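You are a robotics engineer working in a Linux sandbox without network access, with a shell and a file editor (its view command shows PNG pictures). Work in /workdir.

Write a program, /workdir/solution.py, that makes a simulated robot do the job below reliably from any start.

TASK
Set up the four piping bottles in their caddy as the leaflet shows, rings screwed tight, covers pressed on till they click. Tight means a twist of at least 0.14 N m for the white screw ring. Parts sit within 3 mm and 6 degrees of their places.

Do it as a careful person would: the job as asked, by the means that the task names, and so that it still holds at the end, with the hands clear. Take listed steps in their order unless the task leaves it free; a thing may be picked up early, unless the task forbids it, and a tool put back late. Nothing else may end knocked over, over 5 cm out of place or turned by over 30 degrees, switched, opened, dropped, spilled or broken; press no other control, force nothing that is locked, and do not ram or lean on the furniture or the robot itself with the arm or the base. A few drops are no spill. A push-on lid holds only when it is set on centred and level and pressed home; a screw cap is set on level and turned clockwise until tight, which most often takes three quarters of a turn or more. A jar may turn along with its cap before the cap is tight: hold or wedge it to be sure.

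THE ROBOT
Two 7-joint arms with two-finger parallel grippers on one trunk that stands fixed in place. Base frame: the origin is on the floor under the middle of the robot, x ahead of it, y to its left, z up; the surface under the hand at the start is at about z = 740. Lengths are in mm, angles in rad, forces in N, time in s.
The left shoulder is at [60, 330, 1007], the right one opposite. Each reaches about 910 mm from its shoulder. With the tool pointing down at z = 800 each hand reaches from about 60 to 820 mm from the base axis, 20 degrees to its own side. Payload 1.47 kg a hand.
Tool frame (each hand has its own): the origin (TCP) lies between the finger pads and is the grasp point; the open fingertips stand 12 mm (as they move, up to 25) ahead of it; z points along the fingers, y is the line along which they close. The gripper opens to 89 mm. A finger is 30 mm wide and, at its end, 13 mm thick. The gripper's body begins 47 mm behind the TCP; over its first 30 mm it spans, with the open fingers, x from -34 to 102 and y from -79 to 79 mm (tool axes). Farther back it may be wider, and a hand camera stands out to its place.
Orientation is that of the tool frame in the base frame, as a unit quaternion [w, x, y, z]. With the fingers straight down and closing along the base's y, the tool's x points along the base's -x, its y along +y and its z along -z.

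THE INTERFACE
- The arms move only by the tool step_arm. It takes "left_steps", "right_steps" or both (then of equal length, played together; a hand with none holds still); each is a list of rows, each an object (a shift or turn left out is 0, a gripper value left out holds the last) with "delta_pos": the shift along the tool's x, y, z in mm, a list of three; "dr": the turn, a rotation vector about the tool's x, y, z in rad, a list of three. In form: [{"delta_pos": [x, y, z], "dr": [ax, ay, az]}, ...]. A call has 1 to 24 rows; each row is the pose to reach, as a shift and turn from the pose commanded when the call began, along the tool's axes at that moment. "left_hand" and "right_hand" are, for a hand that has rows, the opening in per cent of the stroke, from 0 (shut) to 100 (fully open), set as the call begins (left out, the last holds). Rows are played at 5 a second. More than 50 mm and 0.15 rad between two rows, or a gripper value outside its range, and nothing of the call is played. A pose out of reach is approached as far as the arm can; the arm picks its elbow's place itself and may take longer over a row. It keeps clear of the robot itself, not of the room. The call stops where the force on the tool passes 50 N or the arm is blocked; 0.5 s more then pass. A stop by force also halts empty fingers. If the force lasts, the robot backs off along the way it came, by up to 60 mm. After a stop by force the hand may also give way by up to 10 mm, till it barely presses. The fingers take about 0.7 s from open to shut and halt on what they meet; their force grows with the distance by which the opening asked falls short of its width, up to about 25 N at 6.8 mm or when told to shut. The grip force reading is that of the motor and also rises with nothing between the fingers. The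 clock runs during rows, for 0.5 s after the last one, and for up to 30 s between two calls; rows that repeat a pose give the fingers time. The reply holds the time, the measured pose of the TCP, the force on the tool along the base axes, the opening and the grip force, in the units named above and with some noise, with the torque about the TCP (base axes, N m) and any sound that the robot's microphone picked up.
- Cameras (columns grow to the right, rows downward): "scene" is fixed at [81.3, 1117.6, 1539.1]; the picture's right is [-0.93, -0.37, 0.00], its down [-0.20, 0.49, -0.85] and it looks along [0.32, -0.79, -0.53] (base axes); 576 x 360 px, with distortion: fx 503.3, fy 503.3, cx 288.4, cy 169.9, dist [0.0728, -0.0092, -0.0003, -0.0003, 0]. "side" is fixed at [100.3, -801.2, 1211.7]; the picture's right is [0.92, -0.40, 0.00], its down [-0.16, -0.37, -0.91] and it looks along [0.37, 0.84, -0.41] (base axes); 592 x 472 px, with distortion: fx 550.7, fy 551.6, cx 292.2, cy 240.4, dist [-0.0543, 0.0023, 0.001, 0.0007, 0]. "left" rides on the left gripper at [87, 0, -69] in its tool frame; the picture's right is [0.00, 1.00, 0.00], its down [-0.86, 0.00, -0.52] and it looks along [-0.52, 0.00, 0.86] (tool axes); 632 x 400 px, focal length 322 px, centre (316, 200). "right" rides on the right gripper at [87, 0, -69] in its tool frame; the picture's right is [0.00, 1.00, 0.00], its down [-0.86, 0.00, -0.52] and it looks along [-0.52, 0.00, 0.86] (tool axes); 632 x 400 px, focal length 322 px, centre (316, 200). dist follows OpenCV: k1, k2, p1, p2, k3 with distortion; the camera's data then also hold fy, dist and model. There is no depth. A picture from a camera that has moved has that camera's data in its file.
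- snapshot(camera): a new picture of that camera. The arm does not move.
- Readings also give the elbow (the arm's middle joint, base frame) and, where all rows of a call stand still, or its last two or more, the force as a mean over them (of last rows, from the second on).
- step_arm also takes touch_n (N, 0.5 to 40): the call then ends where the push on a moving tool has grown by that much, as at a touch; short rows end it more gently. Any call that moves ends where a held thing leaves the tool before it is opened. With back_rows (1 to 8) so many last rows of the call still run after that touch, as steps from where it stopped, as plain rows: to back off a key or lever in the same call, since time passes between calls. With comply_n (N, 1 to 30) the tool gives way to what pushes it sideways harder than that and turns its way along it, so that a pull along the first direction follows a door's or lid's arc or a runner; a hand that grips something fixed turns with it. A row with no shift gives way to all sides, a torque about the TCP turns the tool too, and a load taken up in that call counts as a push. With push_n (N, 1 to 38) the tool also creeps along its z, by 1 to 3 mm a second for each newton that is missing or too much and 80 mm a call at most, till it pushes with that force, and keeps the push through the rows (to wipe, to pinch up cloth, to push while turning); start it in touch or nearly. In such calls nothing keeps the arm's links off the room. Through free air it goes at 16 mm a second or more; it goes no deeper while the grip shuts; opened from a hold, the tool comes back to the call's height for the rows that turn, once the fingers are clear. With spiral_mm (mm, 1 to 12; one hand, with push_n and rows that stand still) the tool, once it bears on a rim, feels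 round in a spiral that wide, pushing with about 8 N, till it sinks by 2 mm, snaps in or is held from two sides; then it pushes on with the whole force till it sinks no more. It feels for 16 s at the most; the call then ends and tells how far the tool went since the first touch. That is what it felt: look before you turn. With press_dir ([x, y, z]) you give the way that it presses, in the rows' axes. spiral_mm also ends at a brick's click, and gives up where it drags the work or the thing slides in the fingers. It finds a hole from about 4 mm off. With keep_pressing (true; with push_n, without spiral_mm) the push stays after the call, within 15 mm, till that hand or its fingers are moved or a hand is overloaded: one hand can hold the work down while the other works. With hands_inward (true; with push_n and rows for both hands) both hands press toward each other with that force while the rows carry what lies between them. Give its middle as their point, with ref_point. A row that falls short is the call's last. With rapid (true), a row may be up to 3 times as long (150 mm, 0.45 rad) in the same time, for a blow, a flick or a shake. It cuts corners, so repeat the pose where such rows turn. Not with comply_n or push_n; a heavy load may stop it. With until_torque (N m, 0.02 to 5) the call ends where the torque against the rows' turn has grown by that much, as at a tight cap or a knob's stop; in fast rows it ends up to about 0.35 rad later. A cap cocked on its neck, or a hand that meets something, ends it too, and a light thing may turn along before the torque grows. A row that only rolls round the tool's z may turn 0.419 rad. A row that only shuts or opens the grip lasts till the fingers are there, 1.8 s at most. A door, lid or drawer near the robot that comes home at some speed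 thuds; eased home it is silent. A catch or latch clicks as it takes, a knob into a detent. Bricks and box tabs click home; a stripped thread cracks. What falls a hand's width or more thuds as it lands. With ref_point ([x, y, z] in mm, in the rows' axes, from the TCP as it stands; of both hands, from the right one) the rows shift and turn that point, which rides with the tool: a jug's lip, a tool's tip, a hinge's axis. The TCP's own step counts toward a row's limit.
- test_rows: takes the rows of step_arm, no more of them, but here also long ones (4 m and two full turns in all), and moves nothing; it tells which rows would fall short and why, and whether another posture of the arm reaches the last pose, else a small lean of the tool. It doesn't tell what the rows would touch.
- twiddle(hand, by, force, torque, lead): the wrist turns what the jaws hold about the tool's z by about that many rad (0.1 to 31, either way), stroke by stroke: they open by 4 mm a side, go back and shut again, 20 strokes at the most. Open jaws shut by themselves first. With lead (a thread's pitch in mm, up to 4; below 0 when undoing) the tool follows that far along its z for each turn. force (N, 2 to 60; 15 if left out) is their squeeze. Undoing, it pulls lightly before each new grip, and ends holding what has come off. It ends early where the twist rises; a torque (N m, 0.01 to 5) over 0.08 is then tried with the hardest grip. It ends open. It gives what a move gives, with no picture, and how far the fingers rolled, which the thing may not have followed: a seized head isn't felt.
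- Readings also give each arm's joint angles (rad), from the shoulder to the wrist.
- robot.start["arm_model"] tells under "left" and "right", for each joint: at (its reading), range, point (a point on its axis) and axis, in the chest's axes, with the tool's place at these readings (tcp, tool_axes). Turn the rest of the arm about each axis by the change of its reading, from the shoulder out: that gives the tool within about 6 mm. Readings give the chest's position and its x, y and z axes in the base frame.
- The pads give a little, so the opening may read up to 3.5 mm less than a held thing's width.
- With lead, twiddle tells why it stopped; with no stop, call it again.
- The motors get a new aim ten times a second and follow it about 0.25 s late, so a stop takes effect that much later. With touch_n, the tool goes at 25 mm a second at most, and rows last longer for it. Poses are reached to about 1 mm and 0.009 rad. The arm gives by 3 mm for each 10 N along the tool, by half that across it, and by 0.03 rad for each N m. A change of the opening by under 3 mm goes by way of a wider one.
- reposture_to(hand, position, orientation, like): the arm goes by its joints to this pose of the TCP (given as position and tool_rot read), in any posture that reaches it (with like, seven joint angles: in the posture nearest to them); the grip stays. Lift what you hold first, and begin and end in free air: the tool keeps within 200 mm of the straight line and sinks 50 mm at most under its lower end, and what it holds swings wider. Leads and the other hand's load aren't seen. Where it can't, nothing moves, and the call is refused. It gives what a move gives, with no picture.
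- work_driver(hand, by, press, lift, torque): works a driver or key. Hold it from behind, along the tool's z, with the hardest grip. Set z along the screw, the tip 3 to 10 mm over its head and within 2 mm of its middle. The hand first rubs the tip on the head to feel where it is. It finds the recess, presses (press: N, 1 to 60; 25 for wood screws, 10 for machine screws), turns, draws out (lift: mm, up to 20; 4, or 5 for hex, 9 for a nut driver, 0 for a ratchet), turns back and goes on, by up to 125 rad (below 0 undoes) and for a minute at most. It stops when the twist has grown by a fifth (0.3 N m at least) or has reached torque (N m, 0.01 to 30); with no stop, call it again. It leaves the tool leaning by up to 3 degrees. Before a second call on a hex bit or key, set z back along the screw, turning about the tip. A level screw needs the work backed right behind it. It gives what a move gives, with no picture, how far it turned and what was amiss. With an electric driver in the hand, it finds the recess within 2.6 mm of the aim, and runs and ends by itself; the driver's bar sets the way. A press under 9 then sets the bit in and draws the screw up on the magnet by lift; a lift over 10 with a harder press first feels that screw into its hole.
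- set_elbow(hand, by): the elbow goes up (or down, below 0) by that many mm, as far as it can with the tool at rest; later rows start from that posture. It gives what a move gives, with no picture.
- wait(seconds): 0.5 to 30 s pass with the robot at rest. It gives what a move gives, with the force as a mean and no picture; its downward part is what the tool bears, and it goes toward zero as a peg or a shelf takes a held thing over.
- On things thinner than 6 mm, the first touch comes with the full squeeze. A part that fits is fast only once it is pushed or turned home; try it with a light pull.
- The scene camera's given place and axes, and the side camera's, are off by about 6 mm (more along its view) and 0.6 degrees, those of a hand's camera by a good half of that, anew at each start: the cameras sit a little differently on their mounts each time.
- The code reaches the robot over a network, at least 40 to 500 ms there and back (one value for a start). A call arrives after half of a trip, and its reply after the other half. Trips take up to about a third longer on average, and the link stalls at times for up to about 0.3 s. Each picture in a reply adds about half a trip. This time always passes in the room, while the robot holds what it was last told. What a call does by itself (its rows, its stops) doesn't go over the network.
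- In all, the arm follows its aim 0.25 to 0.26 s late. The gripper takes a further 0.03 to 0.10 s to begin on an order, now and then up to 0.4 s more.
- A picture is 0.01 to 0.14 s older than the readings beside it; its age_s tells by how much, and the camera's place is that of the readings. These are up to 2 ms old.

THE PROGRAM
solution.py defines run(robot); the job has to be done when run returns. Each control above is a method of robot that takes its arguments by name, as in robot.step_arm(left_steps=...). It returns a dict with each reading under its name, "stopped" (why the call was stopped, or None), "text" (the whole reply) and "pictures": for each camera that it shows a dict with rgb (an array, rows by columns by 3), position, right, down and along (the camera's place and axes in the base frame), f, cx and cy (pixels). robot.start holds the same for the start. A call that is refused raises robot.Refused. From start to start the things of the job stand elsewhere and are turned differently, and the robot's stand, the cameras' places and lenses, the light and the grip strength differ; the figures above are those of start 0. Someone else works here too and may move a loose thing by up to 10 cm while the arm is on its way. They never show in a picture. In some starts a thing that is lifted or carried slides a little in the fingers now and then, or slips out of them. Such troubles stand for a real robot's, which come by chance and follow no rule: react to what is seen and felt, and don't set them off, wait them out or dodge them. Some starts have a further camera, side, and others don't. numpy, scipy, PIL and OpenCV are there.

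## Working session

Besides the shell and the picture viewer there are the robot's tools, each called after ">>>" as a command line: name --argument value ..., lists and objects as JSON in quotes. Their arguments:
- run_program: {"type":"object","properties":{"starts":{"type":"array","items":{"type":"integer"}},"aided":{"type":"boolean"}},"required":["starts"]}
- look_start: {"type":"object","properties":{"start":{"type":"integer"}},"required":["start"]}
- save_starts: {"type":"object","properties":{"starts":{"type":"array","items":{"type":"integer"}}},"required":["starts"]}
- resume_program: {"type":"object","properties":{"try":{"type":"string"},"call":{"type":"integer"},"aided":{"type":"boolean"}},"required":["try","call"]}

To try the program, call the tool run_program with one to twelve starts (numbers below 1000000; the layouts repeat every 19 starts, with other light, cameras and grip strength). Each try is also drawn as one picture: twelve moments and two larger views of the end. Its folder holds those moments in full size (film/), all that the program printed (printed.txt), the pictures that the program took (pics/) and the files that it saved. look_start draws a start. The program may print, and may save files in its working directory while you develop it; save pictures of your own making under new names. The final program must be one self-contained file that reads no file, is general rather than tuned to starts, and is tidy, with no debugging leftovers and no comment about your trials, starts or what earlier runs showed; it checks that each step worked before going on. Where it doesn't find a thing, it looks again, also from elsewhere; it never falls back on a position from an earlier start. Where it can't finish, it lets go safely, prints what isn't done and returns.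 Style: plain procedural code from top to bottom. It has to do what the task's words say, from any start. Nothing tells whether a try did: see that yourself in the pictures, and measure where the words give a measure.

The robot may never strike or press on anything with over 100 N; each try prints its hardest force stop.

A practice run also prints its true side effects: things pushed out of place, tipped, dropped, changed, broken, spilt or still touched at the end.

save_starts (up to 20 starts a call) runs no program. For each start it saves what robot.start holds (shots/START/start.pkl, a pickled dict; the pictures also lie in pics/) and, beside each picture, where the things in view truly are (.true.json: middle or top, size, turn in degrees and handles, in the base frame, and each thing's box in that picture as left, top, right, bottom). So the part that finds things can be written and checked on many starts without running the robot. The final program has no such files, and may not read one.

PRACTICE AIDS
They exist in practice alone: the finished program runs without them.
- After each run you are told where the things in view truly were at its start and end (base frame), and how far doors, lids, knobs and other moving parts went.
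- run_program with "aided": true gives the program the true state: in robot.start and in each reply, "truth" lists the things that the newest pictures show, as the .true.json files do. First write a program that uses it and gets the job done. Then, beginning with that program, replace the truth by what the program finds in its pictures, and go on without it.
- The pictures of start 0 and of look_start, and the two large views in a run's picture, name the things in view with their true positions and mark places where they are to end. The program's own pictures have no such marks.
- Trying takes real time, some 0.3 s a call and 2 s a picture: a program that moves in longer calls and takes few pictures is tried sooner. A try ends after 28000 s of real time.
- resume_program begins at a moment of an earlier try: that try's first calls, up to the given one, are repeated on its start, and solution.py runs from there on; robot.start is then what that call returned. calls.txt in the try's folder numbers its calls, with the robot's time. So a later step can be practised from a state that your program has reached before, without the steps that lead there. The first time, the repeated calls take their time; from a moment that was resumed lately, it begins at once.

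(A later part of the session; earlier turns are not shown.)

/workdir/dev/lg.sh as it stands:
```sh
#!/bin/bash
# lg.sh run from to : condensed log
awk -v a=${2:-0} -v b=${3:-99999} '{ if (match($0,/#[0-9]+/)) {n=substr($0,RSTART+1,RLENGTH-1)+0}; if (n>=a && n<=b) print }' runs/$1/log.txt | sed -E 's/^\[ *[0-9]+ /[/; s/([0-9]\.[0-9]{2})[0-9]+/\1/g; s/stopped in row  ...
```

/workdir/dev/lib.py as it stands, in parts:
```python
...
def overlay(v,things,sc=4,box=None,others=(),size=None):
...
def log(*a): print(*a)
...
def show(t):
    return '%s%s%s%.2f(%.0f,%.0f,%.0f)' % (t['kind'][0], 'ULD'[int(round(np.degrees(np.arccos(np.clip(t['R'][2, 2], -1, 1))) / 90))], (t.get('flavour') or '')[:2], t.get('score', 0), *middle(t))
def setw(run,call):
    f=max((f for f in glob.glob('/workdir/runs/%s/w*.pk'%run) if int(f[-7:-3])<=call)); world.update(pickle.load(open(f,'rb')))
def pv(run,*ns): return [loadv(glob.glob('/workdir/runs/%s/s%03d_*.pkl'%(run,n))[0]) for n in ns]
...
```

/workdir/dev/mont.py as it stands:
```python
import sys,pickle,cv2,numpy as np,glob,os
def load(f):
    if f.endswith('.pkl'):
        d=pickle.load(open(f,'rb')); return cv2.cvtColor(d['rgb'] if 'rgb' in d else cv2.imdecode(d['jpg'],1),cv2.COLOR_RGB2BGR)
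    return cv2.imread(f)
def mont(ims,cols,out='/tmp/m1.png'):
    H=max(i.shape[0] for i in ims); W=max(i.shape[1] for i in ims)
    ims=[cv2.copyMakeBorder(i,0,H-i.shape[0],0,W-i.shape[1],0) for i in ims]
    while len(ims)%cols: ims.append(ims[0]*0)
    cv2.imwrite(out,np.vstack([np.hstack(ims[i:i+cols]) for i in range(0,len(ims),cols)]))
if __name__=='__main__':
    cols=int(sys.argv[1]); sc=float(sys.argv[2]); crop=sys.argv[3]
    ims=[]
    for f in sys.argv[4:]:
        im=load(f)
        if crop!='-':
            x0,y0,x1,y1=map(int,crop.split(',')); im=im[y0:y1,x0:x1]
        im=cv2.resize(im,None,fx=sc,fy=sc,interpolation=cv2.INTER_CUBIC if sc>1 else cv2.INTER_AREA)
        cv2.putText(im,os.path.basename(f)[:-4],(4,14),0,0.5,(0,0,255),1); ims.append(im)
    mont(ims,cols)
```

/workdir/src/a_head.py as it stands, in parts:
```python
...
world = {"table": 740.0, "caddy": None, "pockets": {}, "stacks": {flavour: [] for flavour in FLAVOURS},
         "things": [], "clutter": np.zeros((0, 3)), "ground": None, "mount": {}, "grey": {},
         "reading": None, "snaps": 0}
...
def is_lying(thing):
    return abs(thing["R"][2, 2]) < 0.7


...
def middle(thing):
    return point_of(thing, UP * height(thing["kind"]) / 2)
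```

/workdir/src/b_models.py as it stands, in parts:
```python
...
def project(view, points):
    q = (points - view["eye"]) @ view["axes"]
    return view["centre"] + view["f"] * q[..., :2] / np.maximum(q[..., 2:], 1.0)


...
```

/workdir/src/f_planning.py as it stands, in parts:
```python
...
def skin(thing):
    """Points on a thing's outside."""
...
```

```bash
cd /workdir; sort -n /tmp/mem.txt | tail -1; W=220 dev/lg.sh 031_start120 | awk '/nozzle toffee/{f=1} f' | grep -v -E "^\[#[0-9]+ p[0-9]+\] (seat |grip)" | cut -c1-200 | head -120
```

```text
2878 1108
[#343 p89] ===== nozzle toffee real 1131 cpu 127
[#352 p92] round [ 371.3 -602.3 751.9] [cUra0.64(318,-507,757), nL0.46(371,-601,753)]
[#352 p92] plan (right, array([ 372.7, -601.9, 771.9, 164.1, 0. ]), 27.5, 19.5, True, room 0.4)
[#357 p92] lower right left 0.6 None [-0.1, -0.2, -0.6]
[#358 p93] hover nL0.46(371,-601,753) shift [-0.2 -0.4 0. ] match 0.56
[#361 p93] lower right left 26.4 TOUCH [-0.1, -0.2, 0.0]
[#363 p93] spread 14.1 [0.7, 0.3, 0.0] [ 372.3 -602.5 799.8]
[#364 p93] spread 28.0 [-0.1, 0.0, 0.2] [ 372.3 -602.5 799.7]
[#365 p93] spread 36.2 [-0.1, 0.2, 0.4] [ 372.3 -602.5 799.8]
[#366 p93] spread 44.1 [0.5, 1.1, -0.4] [ 372.3 -602.5 799.7]
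[#367 p93] spread 27.9 [0.3, 0.7, 0.3] [ 372.3 -602.5 799.7]
[#368 p93] lower right left 27.6 TOUCH [-0.9, 0.4, 0.1]
[#370 p93] lower right left 26.9 TOUCH [0.2, 0.4, 0.2]
[#372 p93] lower right left 26.4 TOUCH [-0.4, 0.1, -0.1]
[#372 p93] ===== nozzle toffee real 1185 cpu 130
[#382 p96] round [ 371.1 -601.4 752.5] [cUra0.63(318,-507,756), nL0.43(371,-601,753)]
[#382 p96] plan (right, array([ 372.2, -601.8, 772.7, 164.6, 0. ]), 27.5, 19.5, True, room 0.2)
[#387 p96] lower right left -0.4 None [-0.1, 0.3, -0.2]
[#388 p97] hover nL0.43(371,-601,753) shift [ 0.4 -2.7 -0. ] match 0.51
[#391 p97] lower right left 25.7 TOUCH [0.4, 1.7, 0.5]
[#393 p97] spread 13.9 [-0.2, -0.2, -0.5] [ 372.8 -604.5 800.4]
[#394 p97] spread 27.6 [0.2, -0.1, 0.6] [ 372.8 -604.5 800.3]
[#395 p97] spread 36.2 [0.2, 0.9, 0.2] [ 372.8 -604.5 800.3]
[#396 p97] spread 44.0 [0.1, -0.2, 0.1] [ 372.8 -604.4 800.3]
[#397 p97] spread 28.0 [0.9, -0.4, 0.2] [ 372.8 -604.5 800.3]
[#398 p97] lower right left 26.4 TOUCH [0.6, -1.1, 0.6]
[#400 p97] lower right left 26.1 TOUCH [0.0, 1.3, 0.4]
[#402 p97] lower right left 25.4 TOUCH [-0.8, -0.4, 0.9]
[#402 p97] ===== nozzle toffee real 1239 cpu 133
[#412 p100] round [ 370.6 -601.3 753.3] [cUra0.63(318,-508,756), nL0.46(371,-602,753)]
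[#412 p100] plan (right, array([ 372.1, -602.4, 772.7, 168.1, 0. ]), 27.5, 19.5, True, room 0.6)
[#417 p100] lower right left 0.0 None [0.3, -0.1, 0.0]
[#418 p101] hover nL0.46(371,-602,753) shift [ 1. -1.8 -0. ] match 0.52
[#421 p101] lower right left 25.6 TOUCH [1.0, 0.9, 0.0]
[#423 p101] spread 14.1 [-0.3, -0.2, 0.3] [ 373.2 -603.8 799.7]
[#424 p101] spread 26.8 [-0.4, -0.8, -0.3] [ 373.2 -603.8 799.7]
[#425 p101] spread 36.2 [0.5, 0.0, -0.3] [ 373.2 -603.8 799.7]
[#426 p101] spread 43.9 [-1.5, 0.6, -0.1] [ 373.2 -603.8 799.7]
[#427 p101] spread 28.1 [0.6, -1.3, 0.4] [ 373.2 -603.8 799.7]
[#428 p101] lower right left 26.5 TOUCH [-0.7, 0.3, -0.1]
[#430 p101] lower right left 25.9 TOUCH [-0.3, -0.4, -0.1]
[#432 p101] lower right left 25.5 TOUCH [-0.6, 0.8, 0.8]
[#432 p101] ===== nozzle toffee real 1296 cpu 136
[#441 p104] round [741.1 55.1 754.5] []
[#492 p128] survey [rU0.67(262,-144,749), rU0.61(298,-224,749), rU0.66(279,-334,750), rU0.75(341,-409,754), cUch0.75(623,-167,756), cUto0.77(614,-321,756), cUpi0.70(518,-519,756), cUra0.68(318,-507,75
[#500 p131] round [ 370.5 -603. 752.4] [cUra0.61(318,-507,756), nL0.45(371,-603,752), nL0.30(327,-612,748), nL0.25(326,-684,748)]
[#500 p131] plan (right, array([ 372.2, -603.6, 771.3, 168.3, 0. ]), 27.5, 19.5, True, room 0.3)
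[#505 p131] lower right left -0.0 None [0.8, 0.0, -0.2]
[#506 p132] hover nL0.45(371,-603,752) shift [-0.2 -0.6 0.1] match 0.48
[#513 p132] lower right left 27.0 TOUCH [0.1, 1.2, 0.6]
[#515 p132] spread 14.1 [1.2, -0.3, -0.9] [ 371.9 -603.9 799.7]
[#516 p132] spread 27.9 [-0.2, -0.1, 0.5] [ 371.9 -603.9 799.7]
[#517 p132] spread 36.3 [-0.6, -0.5, -0.7] [ 371.9 -603.9 799.7]
[#518 p132] spread 43.7 [-0.9, 0.1, 0.3] [ 371.9 -603.9 799.7]
[#519 p132] spread 28.4 [0.0, -0.5, 0.4] [ 371.9 -603.9 799.7]
[#520 p132] lower right left 28.0 TOUCH [0.4, -0.2, -0.4]
[#522 p132] lower right left 27.4 TOUCH [1.3, 0.1, 0.0]
[#524 p132] lower right left 27.4 TOUCH [0.8, 0.0, -0.6]
[#524 p132] ===== nozzle toffee real 1560 cpu 206
[#530 p134] round [ 192.8 -242.8 747.3] [rU0.52(262,-143,748), rU0.51(298,-224,750), rU0.63(279,-334,749)]
[#536 p137] round [ 326.5 -612.3 748.2] [cUra0.69(318,-507,756), nL0.45(371,-604,752), nL0.32(327,-612,748), nL0.27(327,-683,748)]
[#544 p140] round [742.6 70.4 755. ] []
[#550 p143] round [663.8 566.4 748.9] []
[#556 p146] round [296.9 403.5 751.4] []
[#562 p148] round [ 808.6 -184.1 753. ] []
[#568 p151] round [ 326.6 -682.8 747.7] [nL0.49(370,-603,753), nL0.28(326,-611,750)]
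[#574 p154] round [ 547.5 -610. 748.4] [cUpi0.72(518,-519,756), nL0.25(545,-611,750)]
[#625 p178] survey [rU0.74(341,-409,754), cUch0.75(623,-167,756), cUto0.76(614,-321,756), rU0.68(262,-144,749), rU0.62(298,-224,749), rU0.66(279,-334,749), cUra0.67(318,-507,757), nL0.47(370,-603,752)
[#633 p181] round [ 370.2 -603.2 752.2] [cUra0.67(318,-507,757), nL0.44(371,-603,752), nL0.31(326,-612,751)]
[#633 p181] plan None
[#633 p181] sweep None
[#633 p181] ===== nozzle toffee real 1906 cpu 311
[#637 p183] round [ 192.2 -243.6 748.3] [rU0.54(263,-143,748), rU0.51(299,-224,749), rU0.63(280,-334,748)]
[#643 p186] round [ 326.3 -611.7 750.6] [cUra0.68(318,-507,756), nL0.44(371,-603,751), nL0.30(326,-612,750)]
[#649 p189] round [ 541.8 -601.3 745.4] [cUpi0.73(518,-519,756), nL0.33(541,-602,746)]
[#657 p192] round [742.6 70.3 755.3] []
[#663 p195] round [664.5 566.6 747.7] []
[#669 p197] round [ 809. -183.9 753.2] [nU0.26(810,-71,761), nL0.27(751,-105,748)]
[#675 p200] round [ 751.4 -105.3 747.9] []
[#683 p203] round [297.1 404.1 751.4] [nU0.27(310,419,765)]
[#733 p227] survey [rU0.75(341,-409,754), cUto0.77(614,-320,756), rU0.67(262,-144,749), rU0.63(298,-224,749), rU0.66(279,-334,749), cUra0.69(318,-507,757), nL0.49(370,-603,752), cUpi0.70(518,-519,756)
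[#741 p230] round [ 370.1 -603.4 752.2] [cUra0.62(318,-507,756), nL0.45(371,-603,752), nL0.31(327,-612,749), nL0.27(327,-685,746)]
[#741 p230] plan None
[#741 p230] sweep None
[#741 p230] ===== nozzle toffee real 2242 cpu 425
[#745 p232] round [ 191.7 -243.5 747.3] [rU0.55(262,-143,748), rU0.53(299,-224,749), rU0.62(280,-334,749)]
[#751 p235] round [ 326.6 -611.7 748.5] [cUra0.69(318,-507,756), nL0.45(371,-603,751), nL0.30(327,-612,748), nL0.28(327,-690,746)]
[#759 p238] round [309.5 418.6 765.3] [nU0.26(310,417,769)]
[#765 p240] round [ 808.3 -183.8 753.2] [nU0.28(810,-71,761)]
[#771 p243] round [ 544.9 -602.5 744.5] [cUpi0.73(518,-519,756), nL0.33(541,-602,746)]
[#777 p246] round [ 327.1 -690.1 746.3] [nL0.48(370,-603,753), nL0.30(326,-610,751), nL0.27(327,-690,745)]
[#781 p248] round [810.2 -71.4 761.3] []
[#789 p251] round [663.6 566.2 749.4] []
[#839 p275] survey [rU0.75(341,-409,753), cUto0.77(614,-321,756), cUch0.75(623,-167,756), rU0.67(262,-143,749), rU0.63(298,-224,749), rU0.65(279,-334,749), cUra0.68(318,-507,757), nU0.33(309,417,769),
[#847 p278] round [ 370.5 -603.3 752.2] [cUra0.68(318,-507,757), nL0.44(370,-604,751), nL0.27(327,-685,747), nL0.31(326,-612,750)]
[#847 p278] plan None
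[#847 p278] sweep None
[#847 p278] ===== nozzle toffee real 2621 cpu 531
[#851 p280] round [ 192.2 -243.1 748.3] [rU0.56(263,-143,748), rU0.52(299,-224,749), rU0.62(280,-334,748)]
[#857 p283] round [ 539.4 -601.7 745.4] [cUpi0.72(518,-519,756), nL0.34(538,-602,744)]
[#857 p283] plan (right, array([ 536.4, -601.9, 763.1, 172.6, 0. ]), 27.5, 19.5, True, room 0.4)
[#862 p283] lower right left -0.8 None [-0.1, -0.9, 0.3]
[#863 p284] hover nL0.40(538,-602,744) shift [-2.3 1.8 0. ] match 0.30
[#863 p284] ===== nozzle toffee real 2688 cpu 538
[#871 p287] round [ 538. -602.1 744.1] [cUpi0.73(518,-519,756), nL0.33(541,-602,744)]
[#879 p290] round [308.8 416.8 768.9] [nU0.29(310,417,771)]
[#887 p293] round [ 326.2 -611.6 750. ] [cUra0.68(318,-507,756), nL0.46(371,-603,751), nL0.28(327,-690,747), nL0.31(326,-611,749)]
[#893 p296] round [ 326.8 -689.5 746.6] [nL0.47(370,-604,753), nL0.26(327,-689,747), nL0.31(326,-611,752)]
[#901 p299] round [665.5 566.9 746.5] []
[#909 p302] round [ 752. -105. 747.9] []
[#960 p326] survey [rU0.75(341,-409,753), cUto0.75(614,-321,756), rU0.67(262,-144,749), rU0.63(299,-224,749), rU0.66(279,-334,749), cUpi0.70(518,-519,756), nL0.31(540,-604,744), nU0.35(308,417,773), c
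[#968 p329] round [ 370.7 -603.1 752. ] [cUra0.64(318,-507,755), nL0.45(370,-604,750), nL0.28(327,-686,745), nL0.29(326,-611,751)]
[#968 p329] plan None
[#968 p329] sweep None
[#968 p329] ===== nozzle toffee real 3026 cpu 641
[#976 p332] round [ 370.3 -603.7 750.5] [cUra0.61(318,-508,756), nL0.46(371,-604,752), nL0.26(327,-688,744), nL0.31(326,-611,751)]
[#976 p332] plan None
[#976 p332] sweep None
[#976 p332] ===== nozzle toffee real 3077 cpu 664
[#984 p335] round [ 370.5 -603.6 751.7] [cUra0.62(318,-507,757), nL0.45(371,-603,752), nL0.27(327,-684,745), nL0.30(326,-612,751)]
```

```bash
cd /workdir; grep -i -E "held thing|thud" runs/031_start129/moves.txt | cut -c1-260; W=200 dev/lg.sh 031_start129 | awk '/ring toffee/{f=1} f' | head -40 | cut -c1-190
```

```text
#347 p94 [  640] reposture_to right [500.5 166.3 960.1] F [-1.2, 0.4, -0.4] gap 0.0 {'hand': 'right', 'position': [492.41474279466007, 176.09114136270392, 959.9999999999995], 'orientation': [-0.0011420507527418616, 0.10552915792624454, 0.9944155458654452, 0.00
#379 p101 [  709] reposture_to right [514.4 156.9 959.3] F [-1.6, 0.9, 0.8] gap 0.0 {'hand': 'right', 'position': [493.61804756802803, 173.5859239016906, 960.0], 'orientation': [-0.060356363576758394, 0.5869563761796218, 0.8061688516918633, 0.04394433296454676
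[#594 p141] ===== ring toffee real 2343 cpu 190
[#603 p144] round [ 345.5 -196.7 753.9] [rL0.26(417,-240,757)]
[#609 p147] round [ 417.2 -240.1 756.9] [cUra0.76(464,-314,761), rL0.27(421,-240,756)]
[#661 p171] survey [cUto0.77(640,-486,756), cUpi0.72(618,-365,759), cUch0.73(494,-481,755), cUra0.79(464,-314,760), rU0.26(642,-549,746), rL0.28(195,-260,757), rL0.26(196,-242,757)]
[#665 p173] round [ 194.9 -260.1 756.5] []
[#671 p176] round [ 642.4 -549. 745.7] [cUto0.75(640,-486,756), rU0.28(643,-549,745)]
[#722 p200] survey [cUpi0.73(618,-365,759), cUch0.75(493,-481,756), cUra0.77(464,-314,760), cUto0.77(640,-486,756), rL0.27(547,-658,758)]
[#728 p203] round [ 547.3 -658.4 757.6] [rL0.28(541,-641,756), rL0.26(642,-732,758)]
[#734 p206] round [ 641.8 -732.4 758.2] [rL0.35(546,-657,757)]
[#734 p206] ===== ring toffee real 2838 cpu 347
[#740 p209] round [ 545.8 -656.6 757.4] [rL0.28(540,-641,755)]
[#791 p233] survey [cUpi0.73(618,-364,760), cUch0.73(493,-481,756), cUra0.78(464,-314,761), cUto0.77(640,-485,756), rU0.25(424,-548,750), rU0.25(642,-549,745)]
[#797 p236] round [ 642.5 -548.7 745.4] [cUto0.75(640,-486,755), rU0.27(643,-550,745)]
[#803 p239] round [ 424.3 -547.8 750. ] [cUch0.74(493,-481,756), rU0.25(424,-551,747)]
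[#854 p263] survey [cUpi0.73(618,-364,760), cUra0.76(465,-314,760), cUto0.78(640,-485,756), cUch0.75(493,-481,756), rL0.26(629,-551,756)]
[#860 p266] round [ 629.4 -550.8 755.8] [cUto0.75(640,-485,756)]
[#860 p266] ===== ring toffee real 3256 cpu 497
[#911 p290] survey [cUpi0.73(617,-364,760), cUra0.78(465,-314,760), cUch0.72(494,-481,756), cUto0.77(640,-485,757), rU0.26(643,-549,746), rL0.27(195,-260,757)]
[#915 p292] round [ 195.3 -260.5 756.8] []
[#921 p295] round [ 642.8 -548.9 746. ] [cUto0.76(640,-486,756), rU0.28(643,-549,745)]
[#972 p319] survey [cUpi0.73(618,-364,759), cUra0.76(465,-314,759), cUch0.75(493,-481,756), cUto0.77(640,-485,756), rL0.27(629,-551,756)]
[#978 p322] round [ 628.8 -550.6 756.2] [cUto0.75(640,-486,756)]
[#980 p322] ===== end real 3631 cpu 639
```

```bash
cd /workdir; W=200 dev/lg.sh 031_start129 325 600 | cut -c1-180 | grep -v -E "seat bottle" | head -110
```

```text
[#326 p90] seated nozzle [-0.2 -0. -3. ] 0.64
[#326 p90] ===== ring pistachio real 1073 cpu 110
[#333 p93] round [621.5 -64.8 749.4] [rU0.61(622,-64,749), rU0.65(712,-125,749)]
[#333 p93] plan (right, array([621.6, -64.4, 768.9, 225. , 0. ]), 57.5, 33.5, False, room 5.2)
[#338 p93] lower right left -0.4 None [-0.2, -1.3, 0.3]
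[#339 p94] hover rU0.61(622,-64,749) shift [-0.1 -0.7 -0.1] match 0.57
[#340 p94] lower right left 1.0 None [-0.3, 0.3, -0.6]
[#344 p94] closed 32.8 27.2 [0.5 0.1 0.2] [0.4, 0.4, 0.4]
[#347 p94] swing stopped stopped (right hand): the held thing left the tool; the commanded pose is now the measured one
[#355 p97] round [500.5 166.3 740. ] []
[#355 p97] ===== ring pistachio real 1153 cpu 121
[#364 p100] round [ 711.9 -125.1 749.1] [rU0.64(712,-125,749)]
[#364 p100] plan (right, array([ 709.9, -125.8, 768.6, 195. , 8.6]), 57.5, 33.5, False, room 17.0)
[#369 p100] lower right left 0.7 None [-0.5, 0.7, 0.3]
[#370 p101] hover rU0.64(712,-125,749) shift [-0.7 -0.3 -0.1] match 0.56
[#371 p101] lower right left 0.7 None [0.0, 0.3, -0.1]
[#376 p101] closed 33.3 27.6 [-0.4 0.1 -0.2] [0.0, -0.2, 0.2]
[#379 p101] swing stopped stopped (right hand): the held thing left the tool; the commanded pose is now the measured one
[#386 p104] round [514.4 156.9 740. ] [rD0.37(547,31,749)]
[#386 p104] ===== ring pistachio real 1232 cpu 133
[#395 p107] round [ 351.2 -229.6 748.9] [rU0.66(351,-230,749), rL0.25(345,-197,754)]
[#395 p107] plan (left, array([ 351.2, -229.5, 768.8, 0. , 0. ]), 57.5, 33.5, False, room 30.0)
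[#401 p107] lower left left -0.1 None [-0.6, 0.3, -0.1]
[#402 p108] hover rU0.66(351,-230,749) shift [0.2 0.3 0.1] match 0.52
[#407 p108] lower left left 0.3 None [-0.1, 0.8, 0.6]
[#409 p108] closed 33.5 27.5 [ 0.2 0.1 -0.6] [-1.0, 0.2, 0.2]
[#413 p109] nozzle there 0.59
[#414 p109] lower left left 0.2 None [-0.1, -0.2, -0.4]
[#415 p110] grip 0.46 [-1.1 0. 29.8] was [ 0.1 -0. 28.3] axis [ -2.3 0.3 -100. ] was [ 0.4 0.2 -100. ]
[#419 p110] lower left left 6.8 TOUCH [-0.1, -0.6, -2.0]
[#422 p111] seated ring [-0.1 0.1 -0.5] 0.52
[#422 p111] ===== tighten pistachio real 1321 cpu 142
[#430 p112] lower left left -1.2 None [-0.4, -0.2, 0.2]
[#433 p112] twiddle [clock: 867.8, fingers rolled: 18.32, strokes: 7] [ 0.9 -1.2 -6.2]
[#434 p112] twiddle [clock: 924.6, fingers rolled: 10.64, strokes: 6, stopped: the twist at the wrist rose to the torque asked for] [-0.5 -1.3 -8.9]
[#437 p113] height [-0. -0.2 92. ] 0.38
[#437 p113] ===== ring raspberry real 1513 cpu 143
[#445 p116] round [ 380.7 -453.3 748.1] [cUch0.71(493,-481,755), rU0.71(381,-453,749)]
[#445 p116] plan (right, array([ 380.6, -453.5, 768.6, 225. , 0. ]), 57.5, 33.5, False, room 30.0)
[#450 p116] lower right left -0.6 None [0.1, 0.0, -0.8]
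[#451 p117] hover rU0.71(381,-453,749) shift [-0.5 -0.6 -0.1] match 0.63
[#453 p117] lower right left 0.6 None [-0.3, -0.1, 0.1]
[#456 p117] closed 32.9 28.0 [ 0. -0.9 0.6] [-1.0, 0.5, 0.6]
[#460 p118] nozzle there 0.53
[#461 p118] lower right left 0.1 None [-1.2, 1.0, -0.5]
[#462 p119] grip 0.57 [-1.3 0. 31.2] was [ 0.6 0. 29.7] axis [ 0.8 0.3 -100. ] was [ 0.1 -0.2 -100. ]
[#466 p119] lower right left 8.2 TOUCH [-0.7, -0.9, -0.1]
[#469 p120] seated ring [-0. -0. -2.2] 0.47
[#469 p120] ===== tighten raspberry real 1605 cpu 150
[#477 p121] lower left left 0.3 None [-0.1, 0.4, 1.2]
[#479 p121] twiddle [clock: 1066.4, fingers rolled: 18.5, strokes: 7] [-0.1 -0.2 -6.2]
[#480 p121] twiddle [clock: 1122.8, fingers rolled: 10.36, strokes: 6, stopped: the twist at the wrist rose to the torque asked for] [-0.4 0.7 -7.9]
[#483 p122] height [ 0. -0.2 92.6] 0.36
[#483 p122] ===== ring chocolate real 1843 cpu 150
[#490 p125] round [546.7 31.4 749.1] [rD0.56(549,29,748)]
[#490 p125] plan (left, array([551.4, 28.9, 768.1, 525. , -8.6]), 57.5, 33.5, False, room 30.0)
[#495 p125] lower left left 1.3 None [-0.3, -0.4, -0.3]
[#496 p126] hover rD0.56(549,29,748) shift [-1.4 -0. -0.3] match 0.65
[#499 p126] lower left left 0.0 None [0.6, -0.5, 0.4]
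[#501 p126] closed 33.5 27.8 [-0.2 0.2 0.3] [0.0, 0.0, 0.8]
[#504 p127] grip 0.63 [-1.2 -0.2 11.6] was [-0.4 -0.1 11.2] axis [14.5 0.7 98.9] was [15. 0.8 98.9]
[#504 p127] put down [633.7 167. 769.9 62.5 67. ] [-0.5 1.5 1. 1. -0. 1.5 -2. ]
[#509 p127] lower left left 0.7 None [0.0, 0.3, -0.3]
[#510 p127] lower left left 6.2 TOUCH [-0.1, -0.1, 0.3]
[#510 p127] down [-0.50, 1.53, 1.05, 0.92, -0.07, 1.54, -1.97]
[#513 p127] ===== ring chocolate real 1942 cpu 170
[#523 p130] round [624.6 150.8 749.2] [rL0.45(638,153,756)]
[#523 p130] plan (left, array([634. , 142.7, 770.2, 66.8, -13.8]), 57.5, 33.5, False, room 30.0)
[#528 p130] lower left left 0.2 None [1.2, 0.7, -1.0]
[#529 p131] hover rL0.47(638,153,756) shift [-0.3 -0. -0.1] match 0.56
[#530 p131] lower left left -0.2 None [-0.3, -0.6, 0.1]
[#531 p131] lower left left 0.3 TOUCH [-0.6, 0.1, 0.3]
[#533 p131] closed 32.3 28.1 [-0.1 0.1 -0. ] [0.5, -0.9, 1.6]
[#536 p132] grip 0.39 [-19.5 0.2 19. ] was [-16.5 -0. 16.6] axis [ 97.5 0.9 -22.1] was [ 97.1 0.3 -23.9]
[#536 p132] put down [485.9 303.5 772.4 18.8 67. ] [-0.3 1.2 0.4 1.1 -0. 2.1 -2.7]
[#541 p132] lower left left 1.0 None [-0.4, -0.7, 0.1]
[#542 p132] lower left left 3.7 TOUCH [0.7, 0.2, -0.1]
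[#542 p132] down [-0.44, 1.29, 0.67, 1.04, -0.18, 2.06, -2.59]
[#545 p132] ===== ring chocolate real 2032 cpu 180
[#556 p135] round [475.2 299.7 749.2] [rU0.67(479,300,749)]
[#556 p135] plan (left, array([478.8, 300.4, 768.7, 45. , 0. ]), 57.5, 33.5, False, room 30.0)
[#561 p135] lower left left -0.4 None [0.1, 0.4, -0.2]
[#562 p136] hover rU0.67(479,300,749) shift [ 0.2 0.2 -0.1] match 0.58
[#563 p136] lower left left 0.3 None [-0.1, 0.9, -1.0]
[#565 p136] closed 32.8 27.9 [-0.2 0.1 0.4] [-0.1, -0.6, 0.8]
[#569 p137] nozzle there 0.60
[#570 p137] lower left left 0.1 None [-0.6, 0.0, 0.0]
[#571 p138] grip 0.48 [-1.4 0. 31.1] was [-0. -0. 29.4] axis [ -2.5 0.2 -100. ] was [ -0.1 0.2 -100. ]
[#576 p138] lower left left 3.9 TOUCH [0.1, 0.2, 1.0]
[#579 p139] seated ring [-0.1 0.1 -1.2] 0.49
[#579 p139] ===== tighten chocolate real 2120 cpu 190
[#588 p140] lower left left -0.7 None [0.1, -0.8, -0.1]
[#590 p140] twiddle [clock: 1408.2, fingers rolled: 18.32, strokes: 7] [-0.1 -0.1 -4.9]
[#591 p140] twiddle [clock: 1463.9, fingers rolled: 10.19, strokes: 6, stopped: the twist at the wrist rose to the torque asked for] [ 0.2 1.7 -7.4]
[#594 p141] height [ 0. -0. 91.6] 0.41
[#594 p141] ===== ring toffee real 2343 cpu 190
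```

```bash
cd /workdir; cat > /tmp/t4.py <<'E'
exec(open('/workdir/dev/lib.py').read())
setw('031_start120',372)
vs=pv('031_start120',90,91,92,93)
n=[t for t in world['things'] if t['kind']=='nozzle' and t['score']>0.4][0]
print(show(n),n['R'][:,2])
ims=[]
for v in vs:
    c=project(v,middle(n)).astype(int)
    ims.append(overlay(v,[n],box=(c[0]-90,c[1]-90,180,180),size=540))
mont(ims,2)
E
python3 /tmp/t4.py
```

```text
nL0.46(371,-601,753) [ 0.94 -0.27 -0.2 ]
```

View /tmp/m1.png

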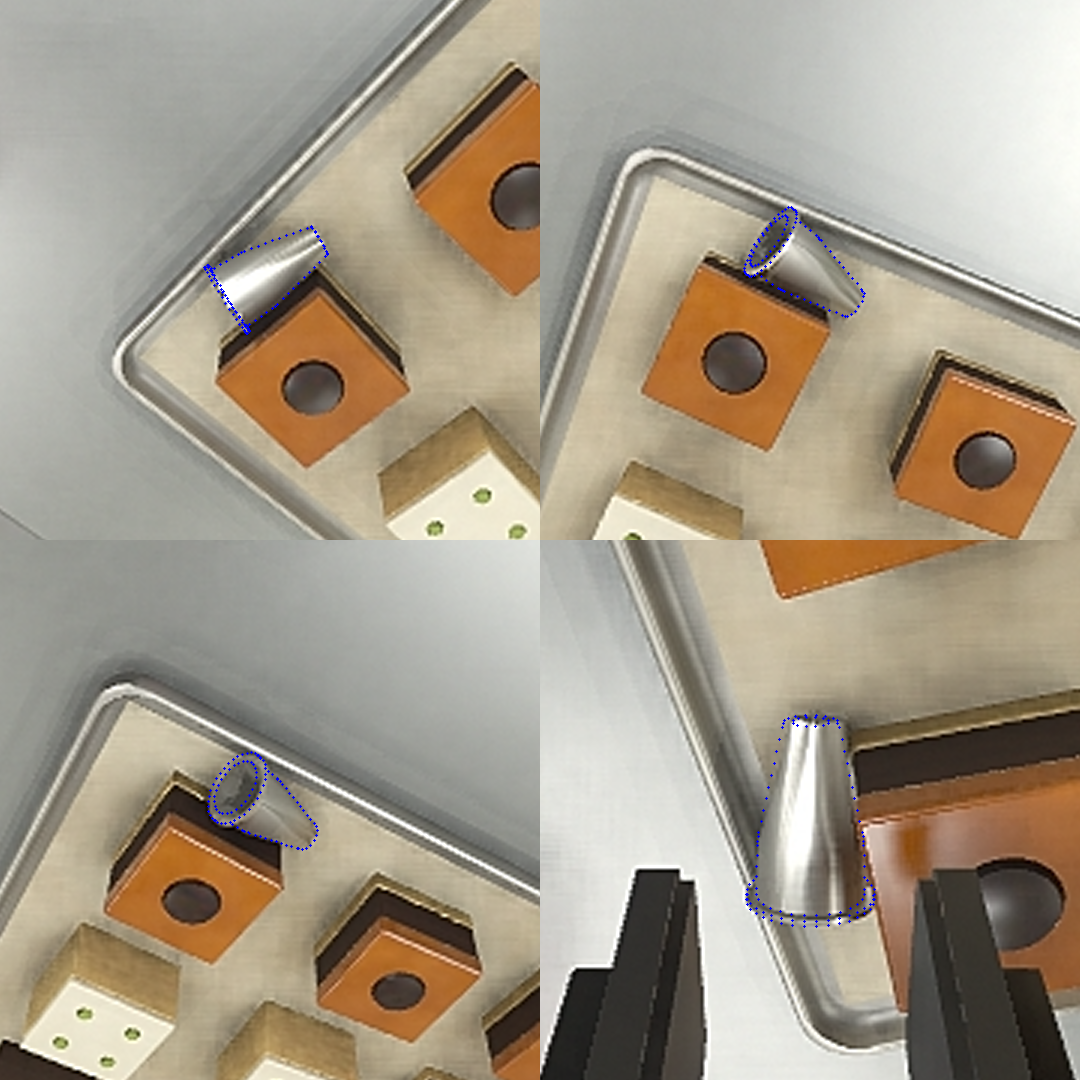

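```bash
cd /workdir; ls runs | grep -E "start(6|25|44|63|82|101)$"; for r in 025_start101 023_start82; do echo $r; W=200 dev/lg.sh $r | grep -A22 -E "round \[ *3[67][0-9.]* -(59|60)" | grep -v -E "seat " | head -26 | cut -c1-170; done
```

```text
006_start25
017_start63
020_start82
021_start82
023_start82
025_start101
025_start101
[#323 p87] round [ 370.9 -601. 752.9] [cUra0.71(318,-507,756), nL0.50(371,-601,753)]
[#323 p87] plan (right, array([ 372.3, -602. , 772.7, 162.5, 0. ]), 27.5, 19.5, True, room 0.2)
[#328 p87] lower right left -0.7 None [0.0, -0.1, 0.4]
[#329 p88] hover nL0.50(371,-601,753) shift [-0.5 -0.1 -0.1] match 0.58
[#335 p88] lower right left 25.6 TOUCH [-0.9, 0.6, 0.7]
[#337 p88] spread 14.0 [-0.4, 0.5, 0.1] [ 372.6 -601.3 800. ]
[#338 p88] spread 26.9 [0.2, 0.5, -1.2] [ 372.5 -601.3 800. ]
[#339 p88] spread 34.7 [-0.5, -0.3, 0.5] [ 372.5 -601.3 800. ]
[#340 p88] spread 43.0 [0.3, 0.4, 0.4] [ 372.5 -601.3 800. ]
[#341 p88] spread 26.8 [1.1, 0.2, -0.1] [ 372.5 -601.3 800. ]
[#342 p88] lower right left 27.0 TOUCH [-0.6, 0.3, -0.1]
[#344 p88] lower right left 26.2 TOUCH [1.0, -0.5, -0.3]
[#346 p88] lower right left 25.2 TOUCH [-0.3, 0.2, 0.4]
[#346 p88] ===== nozzle toffee real 1262 cpu 115
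[#356 p91] round [ 370.7 -601.5 753.3] [cUra0.71(318,-507,757), nL0.46(370,-602,753)]
[#356 p91] plan (right, array([ 371.8, -602.2, 771.9, 162.8, 0. ]), 27.5, 19.5, True, room 0.5)
[#361 p91] lower right left -0.4 None [0.3, 0.2, 0.2]
[#362 p92] hover nL0.46(370,-602,753) shift [ 0.2 0.1 -0. ] match 0.46
[#364 p92] lower right left 26.6 TOUCH [0.1, 0.0, 1.3]
[#366 p92] spread 13.9 [0.2, 0.0, 0.4] [ 372.3 -602.7 800.9]
[#367 p92] spread 26.9 [0.3, -0.8, 0.5] [ 372.3 -602.7 800.9]
[#368 p92] spread 35.0 [0.4, 0.3, 0.0] [ 372.3 -602.7 800.9]
[#369 p92] spread 43.0 [0.5, 0.2, 0.1] [ 372.3 -602.7 800.9]
[#370 p92] spread 26.8 [-0.4, -0.7, 0.8] [ 372.3 -602.7 800.9]
[#371 p92] lower right left 27.2 TOUCH [0.0, 0.8, 0.0]
[#373 p92] lower right left 26.9 TOUCH [-0.3, 0.2, 0.6]
023_start82
[#492 p121] round [ 369.8 -602.6 751.7] [cUra0.69(316,-508,757), nL0.48(370,-602,753)]
[#492 p121] plan (right, array([ 371.5, -602.7, 772.2, 160.8, 0. ]), 27.5, 19.5, True, room 0.9)
[#497 p121] lower right left -0.2 None [0.1, -0.3, 0.2]
[#498 p122] hover nL0.48(370,-602,753) shift [ 0.7 -0. 0. ] match 0.58
[#501 p122] lower right left 26.2 TOUCH [0.1, 0.3, -0.3]
[#503 p122] spread 14.1 [1.2, 0.2, -0.8] [ 372.8 -602.6 800.2]
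[#504 p122] spread 26.7 [-0.8, -0.1, 0.6] [ 372.8 -602.6 800.2]
[#505 p122] spread 34.6 [-0.1, -0.2, 0.6] [ 372.8 -602.6 800.2]
[#506 p122] spread 43.1 [-0.8, -0.2, -0.3] [ 372.8 -602.6 800.2]
[#507 p122] spread 26.4 [-0.2, 0.2, -0.9] [ 372.8 -602.6 800.2]
[#508 p122] lower right left 27.2 TOUCH [-0.6, 0.1, 1.0]
[#510 p122] lower right left 26.2 TOUCH [-0.5, 1.8, 1.3]
[#512 p122] lower right left 26.4 TOUCH [0.6, 0.2, -0.2]
[#512 p122] ===== nozzle toffee real 1828 cpu 251
[#521 p125] round [ 370. -602.2 753.1] [cUra0.69(316,-508,757), nL0.43(369,-602,752)]
[#521 p125] plan (right, array([ 370.5, -602.6, 770.9, 163.1, 0. ]), 27.5, 19.5, True, room 0.8)
[#526 p125] lower right left 0.1 None [-0.4, -0.7, -0.1]
[#527 p126] hover nL0.43(369,-602,752) shift [ 1. 0.6 -0. ] match 0.53
[#530 p126] lower right left 27.5 TOUCH [-0.4, -0.7, 0.3]
[#532 p126] spread 14.1 [-0.4, -0.7, -1.0] [ 371.2 -603. 800.1]
[#533 p126] spread 27.0 [0.7, -0.5, 0.7] [ 371.2 -603. 800.1]
[#534 p126] spread 34.7 [0.0, 0.3, 0.8] [ 371.2 -603. 800.1]
[#535 p126] spread 42.9 [0.8, -0.7, 0.2] [ 371.2 -603. 800.1]
[#536 p126] spread 26.6 [-0.4, -0.7, 0.2] [ 371.2 -603. 800.1]
[#537 p126] lower right left 28.4 TOUCH [-0.1, 0.2, -0.4]
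[#539 p126] lower right left 27.6 TOUCH [-0.8, 0.6, 0.5]
```

```bash
cd /workdir; for r in 025_start101 023_start82; do echo $r; W=200 dev/lg.sh $r | grep -A400 -m1 -E "round \[ *3[67][0-9.]* -(59|60)" | grep -v -E "seat |spread|survey" | awk '/ring/{exit} {print}' | sed -n '9,60p' | cut -c1-150; done; W=200 dev/lg.sh 017_start63 | grep -A12 -m1 -E "round \[ *3[67][0-9.]* -(59|60)" | cut -c1-150
```

```text
025_start101
[#346 p88] ===== nozzle toffee real 1262 cpu 115
[#356 p91] round [ 370.7 -601.5 753.3] [cUra0.71(318,-507,757), nL0.46(370,-602,753)]
[#356 p91] plan (right, array([ 371.8, -602.2, 771.9, 162.8, 0. ]), 27.5, 19.5, True, room 0.5)
[#361 p91] lower right left -0.4 None [0.3, 0.2, 0.2]
[#362 p92] hover nL0.46(370,-602,753) shift [ 0.2 0.1 -0. ] match 0.46
[#364 p92] lower right left 26.6 TOUCH [0.1, 0.0, 1.3]
[#371 p92] lower right left 27.2 TOUCH [0.0, 0.8, 0.0]
[#373 p92] lower right left 26.9 TOUCH [-0.3, 0.2, 0.6]
[#375 p92] lower right left 26.5 TOUCH [0.3, 0.4, 1.0]
[#375 p92] ===== nozzle toffee real 1318 cpu 117
[#385 p95] round [ 370.2 -601.7 752.6] [cUra0.71(318,-507,757), nL0.45(371,-602,752)]
[#385 p95] plan (right, array([ 372.1, -602. , 771.4, 163.5, 0. ]), 27.5, 19.5, True, room 0.2)
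[#390 p95] lower right left -0.7 None [0.4, -0.6, -0.5]
[#391 p96] hover nL0.45(371,-602,752) shift [-0.4 -0.2 0. ] match 0.48
[#394 p96] lower right left 26.9 TOUCH [-0.5, 1.1, 0.7]
[#401 p96] lower right left 27.6 TOUCH [0.1, 0.5, 0.5]
[#403 p96] lower right left 27.0 TOUCH [-0.2, 0.0, -0.1]
[#405 p96] lower right left 27.1 TOUCH [0.8, -0.5, 0.7]
[#405 p96] ===== nozzle toffee real 1369 cpu 120
[#414 p99] round [742.2 54.5 754.8] []
[#420 p102] round [311.3 569.4 756.7] []
[#427 p104] round [ 811.1 -207.3 754.9] []
[#465 p121] swing right [ 518.4 -254.3 985. -7.8 0. ] off [-0.2 1.1 0.3] [ 0.4 -0. -0.3 0. -0. -0. 0. ] None
[#486 p131] round [ 370.1 -600.6 752.7] [cUra0.71(318,-507,756), nL0.47(370,-601,752), nL0.26(335,-596,754), nL0.27(326,-684,745)]
[#486 p131] plan (right, array([ 372.1, -601.5, 770.5, 170.5, 0. ]), 27.5, 19.5, True, room 0.3)
[#491 p131] lower right left -0.2 None [-0.3, -0.1, -0.1]
[#492 p132] hover nL0.47(370,-601,752) shift [-0.1 1. -0. ] match 0.47
[#497 p132] lower right left 24.1 TOUCH [0.2, 0.7, -0.1]
[#504 p132] lower right left 5.4 TOUCH [0.1, -0.1, 0.5]
[#506 p132] lower right left 5.2 TOUCH [1.1, 0.1, 0.0]
[#508 p132] lower right left -1.3 None [-0.4, 0.1, -0.2]
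[#509 p132] lower right left 3.5 TOUCH [-0.7, 0.1, 0.1]
[#517 p132] closed 19.1 24.1 [-0.4 -0.5 1.1] [0.4, -1.3, 2.0]
[#520 p133] grip 0.55 [-21.2 0. 12. ] was [-17. 0.1 16.5] axis [94.8 -1.4 31.9] was [98.5 -0.3 17.2]
[#520 p133] put down [571.2 -20.2 770.2 -49.6 0.2] [ 0.5 0.7 0. 1.7 0. 0.8 -1.7]
[#523 p133] lower right left 0.7 None [-0.3, -0.4, -0.4]
[#524 p133] lower right left 7.3 TOUCH [0.2, 0.7, -0.3]
[#524 p133] down [0.53, 0.68, 0.00, 1.67, -0.00, 0.78, -1.73]
[#527 p133] ===== nozzle toffee real 1697 cpu 199
[#535 p136] round [575.4 -25.1 755.9] [nL0.50(579,-18,748)]
[#535 p136] plan (right, array([575.2, -14.8, 770.4, 319.1, -13.8]), 43.5, 19.5, False, room 30.0)
[#540 p136] lower right left -0.1 None [0.0, -0.5, 0.1]
[#541 p137] hover nL0.50(579,-18,748) shift [-0.4 0.3 0.1] match 0.67
[#542 p137] lower right left -0.0 None [-0.5, 0.6, -0.6]
[#543 p137] lower right left 2.1 TOUCH [-0.4, 0.5, 0.0]
[#545 p137] closed 18.6 24.1 [-0.4 0.5 0.3] [-0.2, -0.4, 0.2]
[#548 p138] grip 0.63 [-18. 0.7 21.9] was [-16.6 0. 22. ] axis [100. -0.5 0.4] was [99.9 -0.2 -4.1]
[#548 p138] put down [ 419.4 -175.1 773.4 1.6 67. ] [-0. 1.1 0.4 1.3 0. 1.9 -2.8]
[#554 p138] lower right left 2.6 None [-1.3, 0.9, -1.8]
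[#555 p138] lower right left 6.3 TOUCH [-0.4, 0.0, 0.6]
[#555 p138] down [-0.21, 1.18, 0.71, 1.31, -0.19, 1.95, -2.57]
[#558 p138] ===== nozzle toffee real 1792 cpu 211
023_start82
[#512 p122] ===== nozzle toffee real 1828 cpu 251
[#521 p125] round [ 370. -602.2 753.1] [cUra0.69(316,-508,757), nL0.43(369,-602,752)]
[#521 p125] plan (right, array([ 370.5, -602.6, 770.9, 163.1, 0. ]), 27.5, 19.5, True, room 0.8)
[#526 p125] lower right left 0.1 None [-0.4, -0.7, -0.1]
[#527 p126] hover nL0.43(369,-602,752) shift [ 1. 0.6 -0. ] match 0.53
[#530 p126] lower right left 27.5 TOUCH [-0.4, -0.7, 0.3]
[#537 p126] lower right left 28.4 TOUCH [-0.1, 0.2, -0.4]
[#539 p126] lower right left 27.6 TOUCH [-0.8, 0.6, 0.5]
[#541 p126] lower right left 27.3 TOUCH [-0.4, 0.2, 0.1]
[#541 p126] ===== nozzle toffee real 1876 cpu 253
[#551 p129] round [ 368.9 -602.2 751.6] [cUra0.69(316,-508,757), nL0.42(369,-602,752)]
[#551 p129] plan (right, array([ 371. , -602.1, 771.1, 165.2, 0. ]), 27.5, 19.5, True, room 0.6)
[#556 p129] lower right left -0.2 None [-0.2, 0.1, 0.0]
[#557 p130] hover nL0.42(369,-602,752) shift [0.4 0.2 0.1] match 0.54
[#560 p130] lower right left 27.6 TOUCH [0.3, 0.3, -0.6]
[#567 p130] lower right left 27.7 TOUCH [0.6, 0.6, 0.2]
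[#569 p130] lower right left 27.9 TOUCH [-1.3, 0.0, -0.1]
[#571 p130] lower right left 26.9 TOUCH [1.1, 0.0, 0.6]
[#571 p130] ===== nozzle toffee real 1928 cpu 258
[#580 p133] round [308.3 569.5 757.7] []
[#589 p136] round [ 724.6 -124.2 748.1] [cUch0.73(621,-167,756)]
[#595 p139] round [ 542.7 -603.7 756.9] [cUpi0.70(517,-519,755)]
[#633 p156] swing right [ 518.4 -254.3 985. -7.8 0. ] off [-0.1 0.5 0.4] [ 0.4 -0. -0.3 0. -0. -0. 0. ] None
[#654 p166] round [ 368.9 -601.5 752.4] [cUra0.71(316,-508,757), nL0.40(369,-602,751), nL0.31(333,-598,752)]
[#654 p166] plan (right, array([ 370.9, -601.9, 770.3, 170. , 0. ]), 27.5, 19.5, True, room 0.7)
[#659 p166] lower right left -0.0 None [-0.2, 0.0, -0.7]
[#660 p167] hover nL0.40(369,-602,751) shift [0.4 0.3 0.1] match 0.55
[#662 p167] lower right left 28.1 TOUCH [0.4, 0.7, 0.5]
[#669 p167] lower right left 28.6 TOUCH [-0.3, 0.8, -0.5]
[#671 p167] lower right left 28.5 TOUCH [0.0, 0.4, 0.3]
[#673 p167] lower right left 27.8 TOUCH [0.3, 0.3, 1.3]
[#673 p167] ===== nozzle toffee real 2353 cpu 357
[#681 p170] round [ 283.9 -312.3 747.2] [nL0.36(192,-244,748), rU0.70(278,-334,748), rU0.74(340,-410,752), rU0.64(297,-224,748)]
[#685 p172] round [ 191.9 -244.1 747.7] [rU0.58(261,-143,748), rU0.65(278,-334,749), rU0.57(298,-224,748)]
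[#691 p175] round [ 333.3 -598.1 751.7] [cUra0.70(317,-507,756), nL0.44(370,-602,751), nL0.26(328,-598,751)]
[#699 p178] round [657.8 562.6 750.7] [nL0.27(660,564,750)]
[#705 p180] round [ 807.4 -185.3 753.6] []
[#711 p183] round [ 540.8 -608.8 748.4] [cUpi0.69(516,-519,755), nL0.27(542,-612,747)]
[#719 p186] round [297.8 403.4 751.1] [nL0.26(294,402,751)]
[#725 p189] round [497.6 543.5 754.1] []
[#762 p206] swing right [ 518.4 -254.3 985. -7.8 0. ] off [0.6 0.3 0.6] [ 0.4 -0. -0.4 -0. -0. 0. 0. ] None
[#784 p216] round [ 369.1 -601.7 751.3] [cUra0.71(316,-508,757), nL0.43(369,-602,751), nL0.30(333,-598,751)]
[#784 p216] plan (right, array([ 371.1, -601.9, 769.5, 170.8, 0. ]), 27.5, 19.5, True, room 0.4)
[#789 p216] lower right left -0.8 None [0.4, 0.2, -0.1]
[#790 p217] hover nL0.43(369,-602,751) shift [-0.2 0.6 0. ] match 0.56
[#793 p217] lower right left 27.6 TOUCH [-0.1, 0.3, -0.7]
[#800 p217] lower right left 29.3 TOUCH [0.2, -0.2, 1.8]
[#802 p217] lower right left 29.4 TOUCH [-1.2, 0.3, 0.9]
[#804 p217] lower right left 28.5 TOUCH [-1.0, 1.3, 0.7]
[#804 p217] ===== nozzle toffee real 2857 cpu 486
[#812 p220] round [ 283.9 -312.6 748.3] [nL0.36(191,-255,747), rU0.73(340,-409,753), rU0.70(278,-334,749), rU0.66(297,-224,748)]
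[#818 p223] round [ 191. -255.2 747.4] [rU0.67(278,-334,749), rU0.61(298,-224,748)]
[#300 p88] round [ 371. -602.1 752.3] [cUra0.69(318,-507,756), nL0.50(371,-602,753)]
[#300 p88] plan (right, array([ 370.9, -602.2, 771.9, -108.4, 0. ]), 55.7, 31.7, False, room 5.5)
[#304 p88] lower right left -0.0 None [-0.6, -0.6, -0.5]
[#305 p89] hover nL0.50(371,-602,753) shift [0. 0.7 0. ] match 0.49
[#307 p89] lower right left 0.9 None [-0.1, -0.3, 1.4]
[#308 p89] lower right left 7.0 TOUCH [-0.4, 0.2, 0.9]
[#312 p89] closed 22.5 21.9 [ 1.9 -1.5 6.2] [-4.0, 2.0, 12.5]
[#314 p89] ===== nozzle toffee real 856 cpu 59
[#321 p92] round [ 370.9 -602.2 753. ] [cUra0.68(318,-507,756), nL0.51(382,-607,752)]
[#321 p92] plan (right, array([ 384.7, -596.6, 773.3, -106.7, -13.8]), 39.7, 31.7, False, room 4.2)
[#325 p92] lower right left -0.0 None [-0.3, -0.4, 0.0]
[#326 p93] hover nL0.51(382,-607,752) shift [-0.1 -0.4 0. ] match 0.55
[#328 p93] lower right left 3.3 TOUCH [-0.1, -0.2, -0.1]
```

```bash
cd /workdir; cat > /tmp/t5.py <<'E'
exec(open('/workdir/dev/lib.py').read())
ims=[]
for run,call in (('031_start120',372),('031_start120',740),('031_start126',None)):
    if call is None:
        import re
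        L=[l for l in open('/workdir/runs/%s/log.txt'%run)]
        k=[i for i,l in enumerate(L) if ' plan ' in l and 'True' in l]; print(*[l[:150].rstrip() for l in L[k[0]-2:k[0]+16]],sep='\n')
        call=int(re.search(r'#(\d+)',L[k[0]]).group(1))
    setw(run,call)
    n=[t for t in world['things'] if is_lying(t) and t['score']>0.4 and t['p'][1]<-500][0]
    c=middle(n); P=world['clutter']; P=P[np.abs(P-c)[:,:2].max(1)<70]
    print(show(n),skin(n)[:,2].max(),np.histogram(P[:,2]-740,np.arange(0,80,5))[0])
    im=np.full((560,560,3),255,np.uint8)
    for p in sorted(list(P),key=lambda p:p[2]):
        col=cv2.applyColorMap(np.uint8([[np.clip((p[2]-740)*4,0,255)]]),cv2.COLORMAP_JET)[0,0].tolist()
        cv2.circle(im,(int(280-4*(p[1]-c[1])),int(280-4*(p[0]-c[0]))),4,col,-1)
    for p in skin(n): cv2.circle(im,(int(280-4*(p[1]-c[1])),int(280-4*(p[0]-c[0]))),1,(0,0,0),-1)
    ims.append(im)
mont(ims,3)
E
python3 /tmp/t5.py
```

```text
nL0.46(371,-601,753) 766.540090685486 [  0  29 309  23  11  10 251  23   0   0   0   0   0   0   0]
nL0.44(371,-603,752) 766.0087408681442 [ 12 158 616  48  30  17 545  55   0   0   0   0   0   0   0]Traceback (most recent call last):
  File "/tmp/t5.py", line 7, in <module>
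    k=[i for i,l in enumerate(L) if ' plan ' in l and 'True' in l]; print(*[l[:150].rstrip() for l in L[k[0]-2:k[0]+16]],sep='\n')
                                                                                                        ~^^^
IndexError: list index out of range
```

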